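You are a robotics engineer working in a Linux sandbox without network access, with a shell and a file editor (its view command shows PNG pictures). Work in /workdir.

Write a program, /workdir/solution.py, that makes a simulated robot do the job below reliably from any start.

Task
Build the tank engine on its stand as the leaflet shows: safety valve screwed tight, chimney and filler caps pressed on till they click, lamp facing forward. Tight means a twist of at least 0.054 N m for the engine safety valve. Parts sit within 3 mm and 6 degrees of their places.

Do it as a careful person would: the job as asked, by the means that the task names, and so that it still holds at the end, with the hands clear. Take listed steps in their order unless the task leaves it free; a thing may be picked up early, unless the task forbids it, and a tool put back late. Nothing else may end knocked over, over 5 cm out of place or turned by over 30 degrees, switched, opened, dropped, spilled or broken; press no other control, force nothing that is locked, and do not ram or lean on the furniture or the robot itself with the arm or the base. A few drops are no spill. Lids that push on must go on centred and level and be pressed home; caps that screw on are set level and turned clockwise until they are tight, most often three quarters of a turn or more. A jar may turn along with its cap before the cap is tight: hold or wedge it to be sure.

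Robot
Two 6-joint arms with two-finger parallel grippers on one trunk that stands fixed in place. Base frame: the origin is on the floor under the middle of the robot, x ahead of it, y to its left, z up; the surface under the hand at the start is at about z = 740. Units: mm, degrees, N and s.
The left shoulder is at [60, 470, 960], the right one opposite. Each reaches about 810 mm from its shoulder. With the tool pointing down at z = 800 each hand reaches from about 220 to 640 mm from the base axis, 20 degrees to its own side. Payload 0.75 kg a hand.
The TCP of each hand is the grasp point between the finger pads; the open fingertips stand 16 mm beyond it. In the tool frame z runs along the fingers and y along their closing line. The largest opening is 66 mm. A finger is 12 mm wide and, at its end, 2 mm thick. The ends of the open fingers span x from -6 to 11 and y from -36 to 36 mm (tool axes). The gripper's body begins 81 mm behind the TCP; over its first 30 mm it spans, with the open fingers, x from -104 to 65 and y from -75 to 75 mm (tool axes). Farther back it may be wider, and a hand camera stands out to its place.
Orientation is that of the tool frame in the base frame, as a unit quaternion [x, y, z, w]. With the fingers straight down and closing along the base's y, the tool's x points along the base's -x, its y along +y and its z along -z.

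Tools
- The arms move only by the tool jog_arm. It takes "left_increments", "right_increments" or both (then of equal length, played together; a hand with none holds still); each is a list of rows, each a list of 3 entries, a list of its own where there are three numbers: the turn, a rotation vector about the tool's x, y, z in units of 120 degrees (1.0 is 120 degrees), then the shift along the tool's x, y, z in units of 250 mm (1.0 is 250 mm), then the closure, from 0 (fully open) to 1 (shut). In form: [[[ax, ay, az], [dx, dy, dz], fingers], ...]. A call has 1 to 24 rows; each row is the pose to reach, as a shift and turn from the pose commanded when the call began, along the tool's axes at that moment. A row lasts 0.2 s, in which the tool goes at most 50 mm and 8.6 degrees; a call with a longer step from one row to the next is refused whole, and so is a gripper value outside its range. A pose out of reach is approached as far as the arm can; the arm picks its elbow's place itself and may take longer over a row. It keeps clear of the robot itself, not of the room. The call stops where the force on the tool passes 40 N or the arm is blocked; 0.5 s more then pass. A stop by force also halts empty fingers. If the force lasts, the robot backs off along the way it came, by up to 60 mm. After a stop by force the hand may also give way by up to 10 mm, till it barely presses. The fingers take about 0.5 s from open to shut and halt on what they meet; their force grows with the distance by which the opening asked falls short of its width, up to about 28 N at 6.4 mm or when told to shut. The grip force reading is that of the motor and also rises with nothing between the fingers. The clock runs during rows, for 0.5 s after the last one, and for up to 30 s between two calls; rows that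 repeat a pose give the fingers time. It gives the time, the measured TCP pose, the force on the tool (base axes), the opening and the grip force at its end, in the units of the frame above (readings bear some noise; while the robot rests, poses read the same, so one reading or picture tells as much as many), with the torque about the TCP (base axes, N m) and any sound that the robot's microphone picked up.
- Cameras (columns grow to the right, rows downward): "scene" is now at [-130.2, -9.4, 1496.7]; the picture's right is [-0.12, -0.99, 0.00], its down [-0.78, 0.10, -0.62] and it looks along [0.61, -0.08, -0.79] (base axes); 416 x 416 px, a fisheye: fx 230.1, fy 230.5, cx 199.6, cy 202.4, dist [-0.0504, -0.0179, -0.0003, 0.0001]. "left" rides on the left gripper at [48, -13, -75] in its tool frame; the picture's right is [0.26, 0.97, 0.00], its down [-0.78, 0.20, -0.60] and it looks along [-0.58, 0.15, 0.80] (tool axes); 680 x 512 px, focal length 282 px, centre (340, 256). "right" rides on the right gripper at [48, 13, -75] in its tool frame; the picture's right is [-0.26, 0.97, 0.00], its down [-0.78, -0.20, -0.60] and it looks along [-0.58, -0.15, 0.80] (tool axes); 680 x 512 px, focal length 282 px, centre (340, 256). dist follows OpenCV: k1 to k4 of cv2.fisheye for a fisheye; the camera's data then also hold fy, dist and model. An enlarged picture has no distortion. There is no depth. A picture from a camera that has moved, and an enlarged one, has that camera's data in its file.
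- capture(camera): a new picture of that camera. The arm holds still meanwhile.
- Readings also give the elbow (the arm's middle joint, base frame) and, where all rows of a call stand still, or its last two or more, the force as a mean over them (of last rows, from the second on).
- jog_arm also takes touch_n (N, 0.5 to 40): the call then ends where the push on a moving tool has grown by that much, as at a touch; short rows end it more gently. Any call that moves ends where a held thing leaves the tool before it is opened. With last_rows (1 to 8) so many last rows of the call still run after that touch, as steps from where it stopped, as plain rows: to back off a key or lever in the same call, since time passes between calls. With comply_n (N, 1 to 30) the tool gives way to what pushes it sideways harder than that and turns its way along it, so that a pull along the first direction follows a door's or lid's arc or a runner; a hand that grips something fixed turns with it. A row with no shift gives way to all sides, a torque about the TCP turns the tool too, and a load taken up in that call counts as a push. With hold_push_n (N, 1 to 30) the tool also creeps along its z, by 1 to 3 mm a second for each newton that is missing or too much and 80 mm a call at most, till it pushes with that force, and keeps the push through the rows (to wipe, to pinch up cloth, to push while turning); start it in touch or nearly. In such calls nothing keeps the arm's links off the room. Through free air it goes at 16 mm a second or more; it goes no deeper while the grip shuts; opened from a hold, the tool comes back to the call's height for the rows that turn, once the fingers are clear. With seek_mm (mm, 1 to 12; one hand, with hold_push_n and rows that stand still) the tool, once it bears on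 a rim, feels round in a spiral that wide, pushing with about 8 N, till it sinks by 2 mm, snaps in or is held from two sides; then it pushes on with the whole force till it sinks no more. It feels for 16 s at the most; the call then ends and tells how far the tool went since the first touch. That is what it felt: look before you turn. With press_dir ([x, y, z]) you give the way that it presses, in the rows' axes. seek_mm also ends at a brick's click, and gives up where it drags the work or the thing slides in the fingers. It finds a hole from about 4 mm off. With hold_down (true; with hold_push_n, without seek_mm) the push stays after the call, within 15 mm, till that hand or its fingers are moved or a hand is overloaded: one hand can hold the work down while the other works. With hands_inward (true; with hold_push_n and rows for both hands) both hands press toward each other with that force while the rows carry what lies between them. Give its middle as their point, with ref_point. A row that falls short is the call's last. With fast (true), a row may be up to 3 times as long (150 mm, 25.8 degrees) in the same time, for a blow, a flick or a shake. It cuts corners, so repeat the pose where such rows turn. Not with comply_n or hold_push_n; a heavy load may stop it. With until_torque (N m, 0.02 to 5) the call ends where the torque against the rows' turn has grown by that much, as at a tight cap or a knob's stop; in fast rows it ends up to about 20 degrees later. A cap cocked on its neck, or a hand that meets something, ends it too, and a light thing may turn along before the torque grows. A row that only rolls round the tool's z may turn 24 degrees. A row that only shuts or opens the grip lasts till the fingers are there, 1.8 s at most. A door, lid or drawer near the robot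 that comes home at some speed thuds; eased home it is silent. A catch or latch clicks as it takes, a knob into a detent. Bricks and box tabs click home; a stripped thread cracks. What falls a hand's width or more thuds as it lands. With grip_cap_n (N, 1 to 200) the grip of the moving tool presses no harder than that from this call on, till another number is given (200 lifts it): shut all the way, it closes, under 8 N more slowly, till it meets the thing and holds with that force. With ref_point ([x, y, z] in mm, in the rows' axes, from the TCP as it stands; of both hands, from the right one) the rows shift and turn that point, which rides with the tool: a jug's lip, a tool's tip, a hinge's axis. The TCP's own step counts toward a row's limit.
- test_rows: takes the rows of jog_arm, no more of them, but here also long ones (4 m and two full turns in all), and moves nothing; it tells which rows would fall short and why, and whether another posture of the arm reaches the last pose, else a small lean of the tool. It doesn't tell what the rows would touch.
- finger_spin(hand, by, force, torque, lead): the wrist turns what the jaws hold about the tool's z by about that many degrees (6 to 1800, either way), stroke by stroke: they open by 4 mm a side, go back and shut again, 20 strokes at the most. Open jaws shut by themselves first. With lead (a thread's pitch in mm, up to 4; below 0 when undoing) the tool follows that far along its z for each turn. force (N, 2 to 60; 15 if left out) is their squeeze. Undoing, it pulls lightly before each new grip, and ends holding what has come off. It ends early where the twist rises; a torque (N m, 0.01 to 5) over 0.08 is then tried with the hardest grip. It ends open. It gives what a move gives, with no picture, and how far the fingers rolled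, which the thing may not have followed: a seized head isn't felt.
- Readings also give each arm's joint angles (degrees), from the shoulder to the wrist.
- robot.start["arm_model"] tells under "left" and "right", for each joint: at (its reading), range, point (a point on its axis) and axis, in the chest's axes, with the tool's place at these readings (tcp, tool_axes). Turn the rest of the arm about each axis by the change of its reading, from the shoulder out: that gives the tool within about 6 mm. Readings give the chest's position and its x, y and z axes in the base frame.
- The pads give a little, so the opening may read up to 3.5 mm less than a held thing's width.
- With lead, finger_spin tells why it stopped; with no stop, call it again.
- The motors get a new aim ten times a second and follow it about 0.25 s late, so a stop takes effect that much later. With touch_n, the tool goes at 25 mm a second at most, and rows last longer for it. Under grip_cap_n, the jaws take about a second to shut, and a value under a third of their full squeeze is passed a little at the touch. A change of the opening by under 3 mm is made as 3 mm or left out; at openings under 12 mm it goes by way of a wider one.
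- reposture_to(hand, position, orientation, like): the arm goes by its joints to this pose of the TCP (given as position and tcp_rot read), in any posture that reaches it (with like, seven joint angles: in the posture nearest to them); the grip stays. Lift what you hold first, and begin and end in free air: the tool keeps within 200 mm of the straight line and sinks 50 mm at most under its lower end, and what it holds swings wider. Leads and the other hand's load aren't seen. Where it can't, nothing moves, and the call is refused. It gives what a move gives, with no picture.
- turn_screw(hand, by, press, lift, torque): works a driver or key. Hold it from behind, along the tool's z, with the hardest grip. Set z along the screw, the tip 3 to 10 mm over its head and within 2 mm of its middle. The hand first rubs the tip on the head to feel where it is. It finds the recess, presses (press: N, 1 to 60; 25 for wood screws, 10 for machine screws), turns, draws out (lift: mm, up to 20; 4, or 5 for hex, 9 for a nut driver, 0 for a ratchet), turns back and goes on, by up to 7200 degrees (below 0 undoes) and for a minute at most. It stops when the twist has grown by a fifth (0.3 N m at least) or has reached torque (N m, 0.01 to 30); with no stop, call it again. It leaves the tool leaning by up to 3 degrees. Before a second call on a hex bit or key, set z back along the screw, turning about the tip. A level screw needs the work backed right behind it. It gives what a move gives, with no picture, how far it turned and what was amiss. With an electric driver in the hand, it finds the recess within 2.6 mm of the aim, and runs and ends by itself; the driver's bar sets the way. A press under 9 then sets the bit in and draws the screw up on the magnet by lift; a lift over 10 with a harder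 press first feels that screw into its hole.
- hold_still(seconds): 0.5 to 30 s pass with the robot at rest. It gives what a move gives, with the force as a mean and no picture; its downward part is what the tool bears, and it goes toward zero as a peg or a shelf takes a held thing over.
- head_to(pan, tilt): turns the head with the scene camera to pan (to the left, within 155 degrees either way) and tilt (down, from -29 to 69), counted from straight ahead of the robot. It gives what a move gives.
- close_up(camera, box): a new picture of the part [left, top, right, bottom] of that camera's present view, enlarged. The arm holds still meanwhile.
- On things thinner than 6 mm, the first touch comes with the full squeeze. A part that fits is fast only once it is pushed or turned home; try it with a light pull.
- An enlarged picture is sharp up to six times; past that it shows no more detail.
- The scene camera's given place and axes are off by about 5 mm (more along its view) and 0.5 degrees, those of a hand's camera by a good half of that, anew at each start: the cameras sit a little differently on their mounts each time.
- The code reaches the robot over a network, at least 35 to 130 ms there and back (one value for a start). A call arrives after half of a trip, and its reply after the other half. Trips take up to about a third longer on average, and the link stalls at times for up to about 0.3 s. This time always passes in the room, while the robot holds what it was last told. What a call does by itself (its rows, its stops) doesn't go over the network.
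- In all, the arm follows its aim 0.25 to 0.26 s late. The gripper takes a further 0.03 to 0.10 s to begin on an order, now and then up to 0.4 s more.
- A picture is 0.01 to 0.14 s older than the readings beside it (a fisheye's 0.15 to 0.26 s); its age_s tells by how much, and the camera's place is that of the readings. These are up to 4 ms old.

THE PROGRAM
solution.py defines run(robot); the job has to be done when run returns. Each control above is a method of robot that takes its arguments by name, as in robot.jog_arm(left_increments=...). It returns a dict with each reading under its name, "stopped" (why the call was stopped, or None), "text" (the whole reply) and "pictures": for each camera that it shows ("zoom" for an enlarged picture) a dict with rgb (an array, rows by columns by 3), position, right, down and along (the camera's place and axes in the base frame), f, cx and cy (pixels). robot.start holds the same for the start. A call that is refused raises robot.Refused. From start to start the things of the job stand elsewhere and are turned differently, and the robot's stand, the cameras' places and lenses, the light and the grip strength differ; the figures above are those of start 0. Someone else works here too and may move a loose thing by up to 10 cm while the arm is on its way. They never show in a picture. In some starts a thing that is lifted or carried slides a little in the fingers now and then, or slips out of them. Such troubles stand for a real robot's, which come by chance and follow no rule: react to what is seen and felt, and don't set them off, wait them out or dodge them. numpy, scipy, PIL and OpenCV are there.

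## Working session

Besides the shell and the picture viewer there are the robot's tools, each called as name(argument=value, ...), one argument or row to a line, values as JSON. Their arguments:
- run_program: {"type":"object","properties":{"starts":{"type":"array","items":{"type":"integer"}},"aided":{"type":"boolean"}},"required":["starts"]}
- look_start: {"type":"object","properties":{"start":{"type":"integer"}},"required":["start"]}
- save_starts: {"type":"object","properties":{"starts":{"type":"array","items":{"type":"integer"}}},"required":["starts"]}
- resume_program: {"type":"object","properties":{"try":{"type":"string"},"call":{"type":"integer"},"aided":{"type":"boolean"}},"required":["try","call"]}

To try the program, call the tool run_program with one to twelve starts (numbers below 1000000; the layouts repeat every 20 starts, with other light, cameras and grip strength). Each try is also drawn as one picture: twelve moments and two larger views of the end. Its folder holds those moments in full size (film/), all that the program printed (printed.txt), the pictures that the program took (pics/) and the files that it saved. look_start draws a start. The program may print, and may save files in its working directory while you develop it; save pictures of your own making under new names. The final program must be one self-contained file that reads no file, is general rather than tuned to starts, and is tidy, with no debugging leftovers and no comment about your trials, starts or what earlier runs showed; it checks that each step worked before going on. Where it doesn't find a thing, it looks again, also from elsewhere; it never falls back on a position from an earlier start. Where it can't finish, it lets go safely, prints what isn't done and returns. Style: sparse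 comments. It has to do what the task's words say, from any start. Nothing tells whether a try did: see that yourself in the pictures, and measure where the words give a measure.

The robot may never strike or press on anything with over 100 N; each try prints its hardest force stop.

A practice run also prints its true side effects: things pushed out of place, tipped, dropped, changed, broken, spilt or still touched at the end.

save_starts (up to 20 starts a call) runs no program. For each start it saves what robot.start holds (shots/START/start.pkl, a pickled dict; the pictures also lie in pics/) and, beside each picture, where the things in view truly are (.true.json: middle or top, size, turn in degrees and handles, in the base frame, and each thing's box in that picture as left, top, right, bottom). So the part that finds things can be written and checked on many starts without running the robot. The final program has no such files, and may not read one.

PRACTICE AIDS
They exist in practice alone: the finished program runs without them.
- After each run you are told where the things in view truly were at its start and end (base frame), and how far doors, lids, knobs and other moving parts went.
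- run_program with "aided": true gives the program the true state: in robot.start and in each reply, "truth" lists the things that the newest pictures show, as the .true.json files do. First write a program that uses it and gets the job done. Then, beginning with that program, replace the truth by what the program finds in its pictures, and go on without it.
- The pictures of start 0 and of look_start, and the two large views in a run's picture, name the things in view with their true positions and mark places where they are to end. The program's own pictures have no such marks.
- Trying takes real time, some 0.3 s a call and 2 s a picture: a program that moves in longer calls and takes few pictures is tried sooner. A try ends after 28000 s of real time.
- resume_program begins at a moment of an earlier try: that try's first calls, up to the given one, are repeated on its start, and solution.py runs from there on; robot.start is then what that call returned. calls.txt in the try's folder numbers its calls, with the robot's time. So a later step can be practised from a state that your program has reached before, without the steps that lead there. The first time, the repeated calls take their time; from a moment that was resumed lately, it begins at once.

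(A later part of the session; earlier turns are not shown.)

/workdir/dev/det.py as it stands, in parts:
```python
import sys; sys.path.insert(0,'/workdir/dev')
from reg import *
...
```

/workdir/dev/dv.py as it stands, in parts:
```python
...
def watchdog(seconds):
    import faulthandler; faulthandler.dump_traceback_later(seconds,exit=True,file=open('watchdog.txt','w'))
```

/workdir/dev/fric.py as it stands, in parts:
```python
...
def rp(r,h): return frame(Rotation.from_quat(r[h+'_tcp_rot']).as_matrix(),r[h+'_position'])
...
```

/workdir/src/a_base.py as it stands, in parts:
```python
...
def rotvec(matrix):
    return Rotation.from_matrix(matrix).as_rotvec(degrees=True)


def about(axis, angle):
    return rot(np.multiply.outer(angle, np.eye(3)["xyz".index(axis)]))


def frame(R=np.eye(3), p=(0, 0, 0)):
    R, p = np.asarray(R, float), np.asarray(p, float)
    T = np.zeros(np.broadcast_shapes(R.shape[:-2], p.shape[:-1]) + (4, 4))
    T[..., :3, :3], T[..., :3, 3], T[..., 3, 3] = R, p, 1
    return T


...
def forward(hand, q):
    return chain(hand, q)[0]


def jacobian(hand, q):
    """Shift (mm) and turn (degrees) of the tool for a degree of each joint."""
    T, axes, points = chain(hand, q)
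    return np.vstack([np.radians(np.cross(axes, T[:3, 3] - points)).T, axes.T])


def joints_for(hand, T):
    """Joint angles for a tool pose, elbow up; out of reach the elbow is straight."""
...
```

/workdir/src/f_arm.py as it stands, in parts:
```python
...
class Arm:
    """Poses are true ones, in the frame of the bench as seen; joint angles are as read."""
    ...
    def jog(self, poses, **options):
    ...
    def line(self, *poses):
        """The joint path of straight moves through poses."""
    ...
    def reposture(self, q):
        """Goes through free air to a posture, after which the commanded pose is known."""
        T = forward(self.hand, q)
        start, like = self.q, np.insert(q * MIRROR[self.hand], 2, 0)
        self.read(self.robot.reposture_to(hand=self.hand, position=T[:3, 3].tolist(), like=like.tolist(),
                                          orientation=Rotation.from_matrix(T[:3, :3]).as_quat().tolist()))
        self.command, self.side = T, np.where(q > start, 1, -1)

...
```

run_program(
  starts=[0,1],
  aided=true,
)

```text
start 0: the program crashed; ended at 38 s after 37 calls; force stops 0; side effects: none; picture: runs/018_start0/film.png
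truly, at the start (base frame, mm): wheelset middle [385.0, 136.0, 771.0], turned -90.0 degrees; wheelset middle [321.0, -2.0, 765.0], turned -65.0 degrees; engine chassis middle [400.0, -178.0, 770.0], turned -94.0 degrees; side tank middle [449.0, 44.0, 767.0], turned 57.0 degrees; side tank middle [485.0, 161.0, 767.0], turned 134.0 degrees; smokebox middle [623.0, -64.0, 784.0], turned 78.0 degrees; engine boiler middle [635.0, 210.0, 779.0], turned 43.0 degrees; gas tank middle [602.0, -607.0, 753.0], turned 178.0 degrees; engine cab middle [585.0, -380.0, 791.0], turned -94.0 degrees; coal bunker middle [429.0, -582.0, 749.0], turned 82.0 degrees; cab roof middle [331.0, -453.0, 761.0], turned 179.0 degrees; steam dome middle [532.0, -557.0, 762.0], turned -95.0 degrees; sand dome middle [368.0, -346.0, 760.0], turned -92.0 degrees; head lamp middle [613.0, -113.0, 761.0], turned 154.0 degrees; footplate toolbox middle [398.0, -414.0, 758.0], turned -180.0 degrees; engine safety valve middle [665.0, 92.0, 748.0], turned -167.0 degrees
truly, at the end (base frame, mm): wheelset middle [385.0, 136.0, 771.0], turned -90.0 degrees; wheelset middle [321.0, -2.0, 765.0], turned -65.0 degrees; engine chassis middle [400.0, -178.0, 770.0], turned -94.0 degrees; side tank middle [449.0, 44.0, 767.0], turned 57.0 degrees; side tank middle [485.0, 161.0, 767.0], turned 134.0 degrees; smokebox middle [623.0, -64.0, 784.0], turned 78.0 degrees; engine boiler middle [635.0, 210.0, 779.0], turned 43.0 degrees; gas tank middle [602.0, -607.0, 753.0], turned 178.0 degrees; engine cab middle [585.0, -380.0, 791.0], turned -94.0 degrees; coal bunker middle [429.0, -582.0, 749.0], turned 82.0 degrees; cab roof middle [331.0, -453.0, 761.0], turned 179.0 degrees; steam dome middle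 [532.0, -557.0, 762.0], turned -95.0 degrees; head lamp middle [613.0, -113.0, 761.0], turned 154.0 degrees; engine safety valve middle [665.0, 92.0, 748.0], turned -167.0 degrees; engine chimney middle [654.0, -212.0, 755.0], turned -6.0 degrees; filler cap middle [653.0, -319.0, 746.0], turned -90.0 degrees
Traceback (most recent call last):
  File "solution.py", line 11, in run
    a.jog(np.array([forward(h,q+S*k)]*2)); log.append((S*k,a.q-q,a.reply['time_s']))
    ~~~~~^^^^^^^^^^^^^^^^^^^^^^^^^^^^^^^^
  File "/workdir/src/f_arm.py", line 117, in jog
    self.read(self.robot.jog_arm(**{self.hand + "_increments": rows}, **options))
              ~~~~~~~~~~~~~~~~~~^^^^^^^^^^^^^^^^^^^^^^^^^^^^^^^^^^^^^^^^^^^^^^^^
Refused: row 1 steps farther than a row can; nothing moved

start 1: the program crashed; ended at 35 s after 37 calls; force stops 0; side effects: none; picture: runs/018_start1/film.png
truly, at the start (base frame, mm): wheelset middle [514.0, 319.0, 765.0], turned 177.0 degrees; wheelset middle [327.0, 317.0, 765.0], turned -139.0 degrees; engine chassis middle [400.0, -78.0, 770.0], turned -94.0 degrees; side tank middle [460.0, 195.0, 767.0], turned -90.0 degrees; side tank middle [387.0, 158.0, 767.0], turned -102.0 degrees; smokebox middle [678.0, 195.0, 775.0], turned 42.0 degrees; engine boiler middle [590.0, 220.0, 782.0], turned -94.0 degrees; gas tank middle [563.0, -382.0, 773.0], turned -79.0 degrees; engine cab middle [774.0, -395.0, 782.0], turned -29.0 degrees; coal bunker middle [373.0, -277.0, 767.0], turned 178.0 degrees; cab roof middle [388.0, -466.0, 760.0], turned 56.0 degrees; steam dome middle [513.0, -330.0, 762.0], turned 101.0 degrees; sand dome middle [477.0, -417.0, 760.0], turned 172.0 degrees; footplate toolbox middle [376.0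, -362.0, 758.0], turned -162.0 degrees; engine safety valve middle [654.0, 124.0, 748.0], turned 3.0 degrees; engine chimney middle [626.0, -334.0, 759.0], turned 116.0 degrees
truly, at the end (base frame, mm): wheelset middle [514.0, 319.0, 765.0], turned 177.0 degrees; wheelset middle [327.0, 317.0, 765.0], turned -139.0 degrees; engine chassis middle [400.0, -78.0, 770.0], turned -94.0 degrees; side tank middle [460.0, 195.0, 767.0], turned -90.0 degrees; side tank middle [387.0, 158.0, 767.0], turned -102.0 degrees; smokebox middle [678.0, 195.0, 775.0], turned 42.0 degrees; engine boiler middle [590.0, 220.0, 782.0], turned -94.0 degrees; gas tank middle [563.0, -382.0, 773.0], turned -79.0 degrees; engine cab middle [774.0, -395.0, 782.0], turned -29.0 degrees; coal bunker middle [373.0, -277.0, 767.0], turned 178.0 degrees; cab roof middle [388.0, -466.0, 760.0], turned 56.0 degrees; steam dome middle [513.0, -330.0, 762.0], turned 101.0 degrees; sand dome middle [477.0, -417.0, 760.0], turned 172.0 degrees; head lamp middle [588.0, -247.0, 761.0], turned 178.0 degrees; engine safety valve middle [654.0, 124.0, 748.0], turned 3.0 degrees; engine chimney middle [626.0, -334.0, 759.0], turned 116.0 degrees
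Traceback (most recent call last):
  File "solution.py", line 11, in run
    a.jog(np.array([forward(h,q+S*k)]*2)); log.append((S*k,a.q-q,a.reply['time_s']))
    ~~~~~^^^^^^^^^^^^^^^^^^^^^^^^^^^^^^^^
  File "/workdir/src/f_arm.py", line 117, in jog
    self.read(self.robot.jog_arm(**{self.hand + "_increments": rows}, **options))
              ~~~~~~~~~~~~~~~~~~^^^^^^^^^^^^^^^^^^^^^^^^^^^^^^^^^^^^^^^^^^^^^^^^
Refused: row 1 steps farther than a row can; nothing moved
```

```bash
cd /workdir; cat >> dev/dv.py <<'E'
LOG=[]
def experiment(seconds):
    def wrap(f):
        def run(robot):
            import traceback; watchdog(seconds)
            try: f(robot)
            except Exception: print(traceback.format_exc()[-900:])
            finally: pickle.dump(LOG,open('log.pkl','wb'))
        return run
    return wrap
E
cat > solution.py <<'E'
import sys; sys.path.insert(0,'/workdir/dev')
from dv import *
from f_arm import *
@experiment(240)
def run(robot):
    for h,T in (('right',frame(about('y',-15)@DOWN,[560,-330,930])),('left',frame(about('x',-25)@about('y',-25)@DOWN,[520,130,930]))):
        a=Arm(robot,h); q=joints_for(h,T); a.reposture(q); S=np.array([.1,.3,.2,.15,.15,.15]); log=[]; LOG.append(log)
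        seq=list(range(1,9))+list(range(7,-9,-1))+list(range(-7,1))+[6,6,6,0,-6,-6,0,3,3,-3,-3,3]
        for k in seq:
            a.jog(np.array([forward(h,q+S*k)]*2)); log.append((S*k,a.q-q,a.reply['time_s']))
E
cat > /tmp/p.py <<'E'
import sys,pickle,numpy as np,cv2
im=np.full((600,1800,3),255,np.uint8)
for r,log in enumerate(pickle.load(open(sys.argv[1],'rb'))):
    C=np.array([l[0] for l in log]); X=np.array([l[1] for l in log])
    for j in range(6):
        s=125/abs(C[:,j]).max(); o=np.array([150+300*j,150+300*r]); P=(o+np.c_[C[:,j],-(X[:,j]-X[8:32,j].mean())]*s).astype(int)
        cv2.line(im,tuple(o+[-125,125]),tuple(o+[125,-125]),(200,200,200))
        for i in range(1,len(P)): c=(255,0,0) if i<32 else (0,0,255); cv2.line(im,tuple(P[i-1]),tuple(P[i]),c,1,cv2.LINE_AA); cv2.circle(im,tuple(P[i]),2,c,-1)
        cv2.putText(im,'q%d +-%.1f'%(j+1,abs(C[:,j]).max()),tuple(o+[-140,-130]),0,.5,(0,0,0))
cv2.imwrite('/workdir/v/a.png',im)
E
```

```text
(no output)
```

run_program(
  starts=[0],
  aided=true,
)

```text
start 0: the program ran to its end; ended at 95 s after 90 calls; force stops 0; side effects: none; picture: runs/019_start0/film.png
truly, at the start (base frame, mm): wheelset middle [385.0, 136.0, 771.0], turned -90.0 degrees; wheelset middle [321.0, -2.0, 765.0], turned -65.0 degrees; engine chassis middle [400.0, -178.0, 770.0], turned -94.0 degrees; side tank middle [449.0, 44.0, 767.0], turned 57.0 degrees; side tank middle [485.0, 161.0, 767.0], turned 134.0 degrees; smokebox middle [623.0, -64.0, 784.0], turned 78.0 degrees; engine boiler middle [635.0, 210.0, 779.0], turned 43.0 degrees; gas tank middle [602.0, -607.0, 753.0], turned 178.0 degrees; engine cab middle [585.0, -380.0, 791.0], turned -94.0 degrees; coal bunker middle [429.0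, -582.0, 749.0], turned 82.0 degrees; cab roof middle [331.0, -453.0, 761.0], turned 179.0 degrees; steam dome middle [532.0, -557.0, 762.0], turned -95.0 degrees; sand dome middle [368.0, -346.0, 760.0], turned -92.0 degrees; head lamp middle [613.0, -113.0, 761.0], turned 154.0 degrees; footplate toolbox middle [398.0, -414.0, 758.0], turned -180.0 degrees; engine safety valve middle [665.0, 92.0, 748.0], turned -167.0 degrees
truly, at the end (base frame, mm): wheelset middle [385.0, 136.0, 771.0], turned -90.0 degrees; wheelset middle [321.0, -2.0, 765.0], turned -65.0 degrees; engine chassis middle [400.0, -178.0, 770.0], turned -94.0 degrees; side tank middle [449.0, 44.0, 767.0], turned 57.0 degrees; side tank middle [485.0, 161.0, 767.0], turned 134.0 degrees; smokebox middle [623.0, -64.0, 784.0], turned 78.0 degrees; engine boiler middle [635.0, 210.0, 779.0], turned 43.0 degrees; gas tank middle [602.0, -607.0, 753.0], turned 178.0 degrees; engine cab middle [585.0, -380.0, 791.0], turned -94.0 degrees; coal bunker middle [429.0, -582.0, 749.0], turned 82.0 degrees; cab roof middle [331.0, -453.0, 761.0], turned 179.0 degrees; steam dome middle [532.0, -557.0, 762.0], turned -95.0 degrees; head lamp middle [613.0, -113.0, 761.0], turned 154.0 degrees; engine safety valve middle [665.0, 92.0, 748.0], turned -167.0 degrees; engine chimney middle [654.0, -212.0, 755.0], turned -6.0 degrees; filler cap middle [653.0, -319.0, 746.0], turned -90.0 degrees
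```

```bash
cd /workdir; python3 /tmp/p.py runs/019_start0/log.pkl
```

```text
(no output)
```

View /workdir/v/a.png

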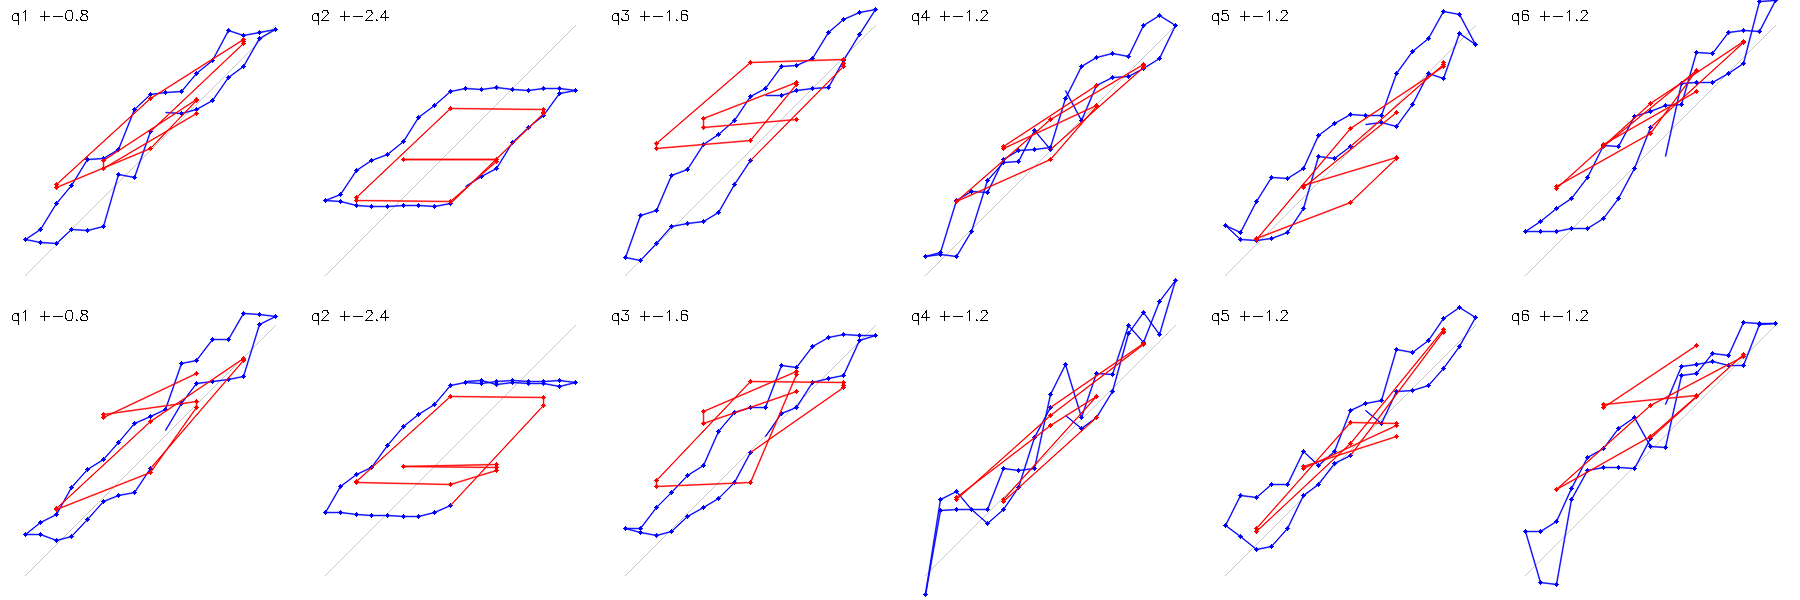

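```bash
cd /workdir; cat > /tmp/t.py <<'E'
import sys; sys.path.insert(0,'/workdir/dev')
from dv import *
from f_arm import *
from scipy.optimize import least_squares
LL=pickle.load(open('runs/019_start0/log.pkl','rb'))
def quat(n): return lambda R: Rotation.from_quat(Rotation.from_matrix(R).as_quat().round(n)).as_matrix()
def eul(seq,step): return lambda R: Rotation.from_euler(seq,np.round(Rotation.from_matrix(R).as_euler(seq,degrees=True)/step)*step,degrees=True).as_matrix()
def rv(step): return lambda R: rot(np.round(rotvec(R)/step)*step)
Qs={'none':lambda R:R,'q2':quat(2),'q3':quat(3),'xyz1':eul('xyz',1),'xyz.5':eul('xyz',.5),'XYZ1':eul('XYZ',1),'rv1':rv(1),'rv.57':rv(.573),'xyz.57':eul('xyz',.573)}
for (h,T),log in zip((('right',frame(about('y',-15)@DOWN,[560,-330,930])),('left',frame(about('x',-25)@about('y',-25)@DOWN,[520,130,930]))),LL):
    q=joints_for(h,T); C=np.array([l[0] for l in log])+q; X=np.array([l[1] for l in log])+q
    for name,Q in Qs.items():
      for pr in (3,0):
        Tc=forward(h,C); Cq=joints_for(h,frame(Q(Tc[:,:3,:3]),Tc[:,:3,3].round(pr))); out=[]
        for j in range(6):
            best=9
            for f in np.arange(0,1.6,.03):
                x=Cq[0,j]; P=[]
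                for c in Cq[:,j]: x=min(max(x,c-f),c+f); P.append(x)
                best=min(best,np.std((P-X[:,j])[7:]))
            out.append(best)
        print(h,name,pr,np.array(out))
    D=inv(forward(h,C))@forward(h,X)
    if h=='left': print(np.c_[(forward(h,X)-forward(h,C))[:,:3,3],rotvec(forward(h,X)[:,:3,:3]@np.swapaxes(forward(h,C)[:,:3,:3],1,2))][:26].round(2))
E
python3 /tmp/t.py
```

```text
right none 3 [0.08 0.15 0.25 0.15 0.18 0.13]
right none 0 [0.09 0.16 0.28 0.15 0.2  0.14]
right q2 3 [0.11 0.35 0.39 0.27 0.47 0.36]
right q2 0 [0.12 0.36 0.38 0.27 0.47 0.37]
right q3 3 [0.08 0.14 0.24 0.14 0.19 0.13]
right q3 0 [0.09 0.15 0.27 0.15 0.2  0.15]
right xyz1 3 [0.1  0.13 0.23 0.23 0.23 0.4 ]
right xyz1 0 [0.11 0.13 0.27 0.24 0.24 0.41]
right xyz.5 3 [0.09 0.2  0.27 0.19 0.23 0.23]
right xyz.5 0 [0.11 0.22 0.27 0.19 0.24 0.23]
right XYZ1 3 [0.11 0.13 0.24 0.29 0.25 0.34]
right XYZ1 0 [0.13 0.13 0.27 0.29 0.26 0.35]
right rv1 3 [0.1  0.13 0.24 0.24 0.24 0.26]
right rv1 0 [0.12 0.13 0.27 0.24 0.25 0.28]
right rv.57 3 [0.08 0.14 0.24 0.19 0.22 0.17]
right rv.57 0 [0.1  0.15 0.25 0.19 0.22 0.17]
right xyz.57 3 [0.09 0.13 0.25 0.2  0.23 0.21]
right xyz.57 0 [0.1  0.14 0.26 0.21 0.23 0.23]
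left none 3 [0.09 0.12 0.21 0.22 0.16 0.23]
left none 0 [0.09 0.1  0.26 0.21 0.19 0.24]
left q2 3 [0.15 0.1  0.27 0.39 0.3  0.43]
left q2 0 [0.15 0.11 0.29 0.39 0.32 0.43]
left q3 3 [0.09 0.12 0.21 0.25 0.17 0.26]
left q3 0 [0.09 0.1  0.25 0.24 0.2  0.27]
left xyz1 3 [0.13 0.13 0.3  0.32 0.32 0.5 ]
left xyz1 0 [0.12 0.14 0.32 0.32 0.36 0.48]
left xyz.5 3 [0.11 0.12 0.21 0.4  0.17 0.31]
left xyz.5 0 [0.11 0.1  0.24 0.4  0.19 0.31]
left XYZ1 3 [0.15 0.17 0.32 0.47 0.39 0.42]
left XYZ1 0 [0.15 0.16 0.36 0.47 0.39 0.41]
left rv1 3 [0.13 0.11 0.21 0.46 0.33 0.45]
left rv1 0 [0.12 0.1  0.21 0.46 0.33 0.45]
left rv.57 3 [0.11 0.12 0.25 0.38 0.23 0.37]
left rv.57 0 [0.11 0.11 0.29 0.38 0.24 0.37]
left xyz.57 3 [0.11 0.13 0.23 0.28 0.32 0.32]
left xyz.57 0 [0.11 0.12 0.26 0.28 0.35 0.33]
[[ -3.02   0.89 -23.93   1.51   2.16  -0.21]
 [ -2.52   0.87 -21.27   1.14   1.87  -0.17]
 [ -2.06   0.73 -16.95   0.85   1.66  -0.03]
 [ -2.47   0.26 -14.75   0.71   1.41  -0.04]
 [ -1.45  -0.53 -10.47   0.62   0.79  -0.13]
 [ -0.99  -1.65  -6.63   0.36   0.45  -0.1 ]
 [ -0.98   0.21  -4.81   0.15   0.52   0.07]
 [ -0.46   0.07  -2.01   0.24   0.19  -0.04]
 [ -1.69   2.02  -6.9    0.68   0.81  -0.06]
 [ -2.59   3.35 -11.02   0.86   1.32   0.01]
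 [ -3.35   3.87 -14.97   1.26   1.54  -0.03]
 [ -3.78   4.56 -18.85   1.34   2.02   0.05]
 [ -4.17   4.72 -21.65   1.67   2.28  -0.04]
 [ -4.11   5.17 -25.08   1.62   2.48   0.08]
 [ -3.53   4.   -26.52   1.96   2.42   0.07]
 [ -4.4    4.9  -30.3    2.21   2.85   0.04]
 [ -4.34   4.28 -30.1    1.88   2.83  -0.02]
 [ -4.04   4.14 -31.12   2.05   2.81  -0.14]
 [ -3.5    3.97 -30.86   2.22   2.83  -0.2 ]
 [ -3.13   3.68 -30.42   1.99   2.8   -0.11]
 [ -3.12   3.77 -29.61   2.05   2.79  -0.08]
 [ -3.37   3.34 -31.42   2.2    2.93  -0.07]
 [ -2.88   3.87 -32.15   2.43   2.96  -0.14]
 [ -3.55   3.18 -31.2    1.94   3.14  -0.  ]
 [ -1.89   2.68 -26.15   1.77   2.35   0.19]
 [ -1.27   0.44 -20.32   1.15   1.75   0.24]]
```

```bash
cd /workdir; cat > /tmp/t.py <<'E'
import sys; sys.path.insert(0,'/workdir/dev')
from fric import *
L=pickle.load(open('runs/015_start0/log.pkl','rb'))
h='right'
print([l['tag'] for l in L[:30]])
for l in L[1:45]:
    r=l['r']; x=joints_for(h,rp(r,h)); c=joints_for(h,np.array(l['P'][h]))[-1]
    J=jacobian(h,x); F=r.get(h+'_mean force',r[h+'_force']); tau=J[:3].T@F/1000*57.3+J[3:].T@r[h+'_ft_torque']
    print('%-7s'%l['tag'],len(l['P'][h]),'x-c',x-c,'tau/k',np.degrees(tau/[240,240,240,120,120,120]))
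E
python3 /tmp/t.py; head -c 1200 runs/019_start0/calls.txt
```

```text
['arrive', 'stay', 'small', 'small', 'small', 'small', 'small', 'small', 'small', 'small', 'small', 'wiggle', 'wiggle2', 'from1', 'from-1', 'arrive', 'stay', 'small', 'small', 'small', 'small', 'small', 'small', 'small', 'small', 'small', 'wiggle', 'wiggle2', 'from1', 'from-1']
stay    1 x-c [ 0.15 -0.91  0.03  0.42 -0.34  0.07] tau/k [ 0.03 -0.21 -0.15  0.   -0.06  0.  ]
small   1 x-c [ 0.15 -0.55  0.48  0.42 -0.04  0.  ] tau/k [0.09 0.02 0.34 0.11 0.43 0.02]
small   1 x-c [-0.14 -0.82  0.67  0.37 -0.46  0.39] tau/k [-0.02  0.14  0.72  0.03  0.77  0.01]
small   1 x-c [-0.25  0.21  0.15  0.57 -0.43 -0.51] tau/k [-0.17  0.08  0.06 -0.14 -0.09 -0.01]
small   1 x-c [-0.15  0.05 -0.12  0.12 -0.48  0.14] tau/k [-0.02 -0.11 -0.3  -0.06 -0.38  0.02]
small   1 x-c [ 0.07  0.34  0.5   0.26  0.07 -0.11] tau/k [0.01 0.23 0.44 0.03 0.42 0.01]
small   1 x-c [ 0.14  0.09 -0.27  0.76 -0.22 -0.41] tau/k [ 0.04 -0.09 -0.2   0.04 -0.23 -0.01]
small   1 x-c [ 0.15  0.5  -0.38  0.24  0.4  -0.26] tau/k [ 0.   -0.09 -0.05 -0.01  0.08  0.01]
small   1 x-c [ 0.05  0.05  0.15  0.52  0.02 -0.36] tau/k [ 0.06  0.18  0.47  0.13  0.36 -0.01]
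small   1 x-c [-0.09  0.74 -0.06  0.55  0.59 -0.22] tau/k [ 0.03  0.1  -0.03  0.04 -0.1   0.01]
wiggle  9 x-c [-0.1   0.81 -0.22  0.33  0.03 -0.15] tau/k [-0.03  0.2   0.17  0.03 -0.04 -0.01]
wiggle2 16 x-c [ 0.09  0.32 -0.18  0.44  0.11 -0.15] tau/k [ 0.14  0.06  0.1   0.14  0.14 -0.01]
from1   6 x-c [-0.24  0.13  0.46  0.28 -0.32 -0.05] tau/k [-0.    0.27  0.53  0.05  0.39  0.01]
from-1  6 x-c [ 0.08  0.77 -0.55  0.53  0.24 -0.52] tau/k [ 0.05 -0.03 -0.44  0.04 -0.52 -0.  ]
arrive  12 x-c [-0.16 -0.49  0.2  -0.47 -0.12  0.51] tau/k [ 0.25  0.31  0.82 -0.01  1.1   0.02]
stay    1 x-c [-0.12 -0.42  0.13 -0.18 -0.01  0.25] tau/k [ 0.1   0.27  0.76 -0.12  1.03  0.01]
small   1 x-c [-0.23  0.06 -0.03 -0.24  0.27  0.07] tau/k [-0.05  0.2   0.56 -0.18  0.79  0.04]
small   1 x-c [-0.27 -0.5   0.2  -0.22 -0.11  0.36] tau/k [ 0.15  0.14  0.7  -0.07  1.08  0.01]
small   1 x-c [ 0.18  1.19 -0.56 -0.29 -0.46  0.28] tau/k [-0.   -0.22 -0.63  0.11 -0.96  0.02]
small   1 x-c [ 0.15  1.3  -0.74 -0.22  0.53  0.43] tau/k [-0.06 -0.07 -0.49  0.04 -0.78  0.01]
small   1 x-c [-0.22  1.36 -0.8   0.14  0.79  0.26] tau/k [ 0.03  0.09 -0.13  0.08 -0.29 -0.  ]
small   1 x-c [ 0.2   0.61 -1.54  0.08  0.95  0.04] tau/k [ 0.01 -0.29 -0.47  0.18 -0.47  0.01]
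small   1 x-c [ 0.05 -0.07 -0.91 -0.07  0.6   0.36] tau/k [0.16 0.18 0.56 0.03 0.75 0.  ]
small   1 x-c [-0.18 -0.37 -0.12 -0.11  0.48  0.32] tau/k [ 0.09  0.24  0.77 -0.07  1.21  0.01]
small   1 x-c [ 0.33 -0.41  0.09  0.01  0.58  0.75] tau/k [ 0.08  0.22  0.68 -0.01  1.06  0.02]
wiggle  9 x-c [ 0.    0.23 -0.4  -0.1   0.28  0.13] tau/k [ 0.02 -0.06  0.05 -0.03  0.18  0.  ]
wiggle2 16 x-c [-0.03  0.73 -0.56 -0.24  0.28 -0.  ] tau/k [-0.07 -0.06 -0.24  0.01 -0.36 -0.01]
from1   6 x-c [-0.05  0.33  0.31 -0.36 -0.02  0.33] tau/k [ 0.06  0.29  0.55 -0.1   0.63  0.01]
from-1  6 x-c [ 0.23  0.91 -1.05  0.18  0.85 -0.16] tau/k [ 0.03 -0.09 -0.28  0.09 -0.39  0.  ]
arrive  11 x-c [-0.01  1.59 -0.33  0.22  0.16 -0.29] tau/k [ 0.02 -0.07 -0.73 -0.   -1.07  0.  ]
stay    1 x-c [-0.02  1.56 -0.29  0.21  0.14 -0.3 ] tau/k [ 0.07 -0.12 -0.76  0.03 -1.08 -0.01]
small   1 x-c [-0.12  1.21 -0.1   0.24 -0.04 -0.11] tau/k [ 0.16 -0.23 -0.81  0.08 -1.04 -0.02]
small   1 x-c [-0.01  1.4   0.41  0.22  0.13 -0.2 ] tau/k [ 0.03  0.16 -0.13  0.02 -0.33 -0.01]
small   1 x-c [ 0.14  1.79  0.3  -0.05  0.06 -0.47] tau/k [ 0.09  0.43  0.26  0.06 -0.1  -0.01]
small   1 x-c [ 0.03  1.34  0.21  0.26 -0.02 -0.6 ] tau/k [ 0.13  0.1  -0.46  0.07 -0.8  -0.01]
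small   1 x-c [ 0.11  1.35 -0.12  0.15 -0.49 -0.41] tau/k [ 0.09  0.   -0.47  0.08 -0.86 -0.  ]
small   1 x-c [ 0.08  1.53 -0.29  0.34  0.13 -0.28] tau/k [ 0.05  0.19 -0.24  0.05 -0.69  0.  ]
small   1 x-c [-0.05  1.53 -0.51  0.5   0.35 -0.11] tau/k [ 0.14 -0.09 -0.67  0.11 -0.95  0.02]
small   1 x-c [-0.21  1.34 -0.03  0.19  0.23 -0.09] tau/k [ 0.02  0.01 -0.41 -0.01 -0.62  0.01]
small   1 x-c [ 0.09  0.7  -0.73  0.34  0.47 -0.17] tau/k [ 0.12 -0.23 -0.53  0.04 -0.57 -0.02]
wiggle  9 x-c [ 0.13  0.65 -0.12 -0.02  0.14  0.08] tau/k [ 0.17 -0.2  -0.53  0.1  -0.58  0.01]
wiggle2 16 x-c [-0.08  0.58  0.22  0.19 -0.15 -0.13] tau/k [ 0.03 -0.05 -0.36  0.01 -0.48 -0.04]
from1   6 x-c [-0.11  0.1   0.61 -0.02 -0.17  0.23] tau/k [0.03 0.24 0.47 0.07 0.47 0.01]
from-1  6 x-c [ 0.1   0.91 -0.77  0.44  0.42 -0.38] tau/k [ 0.12 -0.17 -0.52  0.07 -0.63 -0.  ]
1 1.2 s reposture_to
2 2.3 s jog_arm
3 3.3 s jog_arm
4 4.3 s jog_arm
5 5.4 s jog_arm
6 6.4 s jog_arm
7 7.5 s jog_arm
8 8.5 s jog_arm
9 9.5 s jog_arm
10 10.6 s jog_arm
11 11.6 s jog_arm
12 12.6 s jog_arm
13 13.7 s jog_arm
14 14.7 s jog_arm
15 15.8 s jog_arm
16 16.8 s jog_arm
17 17.9 s jog_arm
18 19.0 s jog_arm
19 20.1 s jog_arm
20 21.1 s jog_arm
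21 22.1 s jog_arm
22 23.2 s jog_arm
23 24.2 s jog_arm
24 25.2 s jog_arm
25 26.3 s jog_arm
26 27.3 s jog_arm
27 28.3 s jog_arm
28 29.4 s jog_arm
29 30.4 s jog_arm
30 31.5 s jog_arm
31 32.5 s jog_arm
32 33.6 s jog_arm
33 34.6 s jog_arm
34 35.7 s jog_arm
35 36.7 s jog_arm
36 37.7 s jog_arm
37 38.8 s jog_arm
38 39.8 s jog_arm
39 40.9 s jog_arm
40 41.9 s jog_arm
41 43.0 s jog_arm
42 44.0 s jog_arm
43 45.0 s jog_arm
44 46.1 s jog_arm
45 47.1 s jog_arm
46 49.2 s reposture_to
47 50.2 s jog_arm
48 51.3 s jog_arm
49 52.3 s jog_arm
50 53.3 s jog_arm
51 54.4 s jog_arm
52 55.4 s jog_arm
53 56.5 s jog_arm
54 57.5 s jog_arm
55 58.5 s jog_arm
56 59.6 s jog_arm
57 60.6 s jog_arm
58 61.7 s jog_arm
59 62.7 s jog_arm
60 63.8 s jog_arm
61 64.8 s jog_arm
62 65.8 s jog_arm
63 66.9 s jog_arm
64 67.9 s jog_arm
65 68.9 s jog_arm
66 70.0 s jog_arm
67 71.0 s jog_arm
68
```

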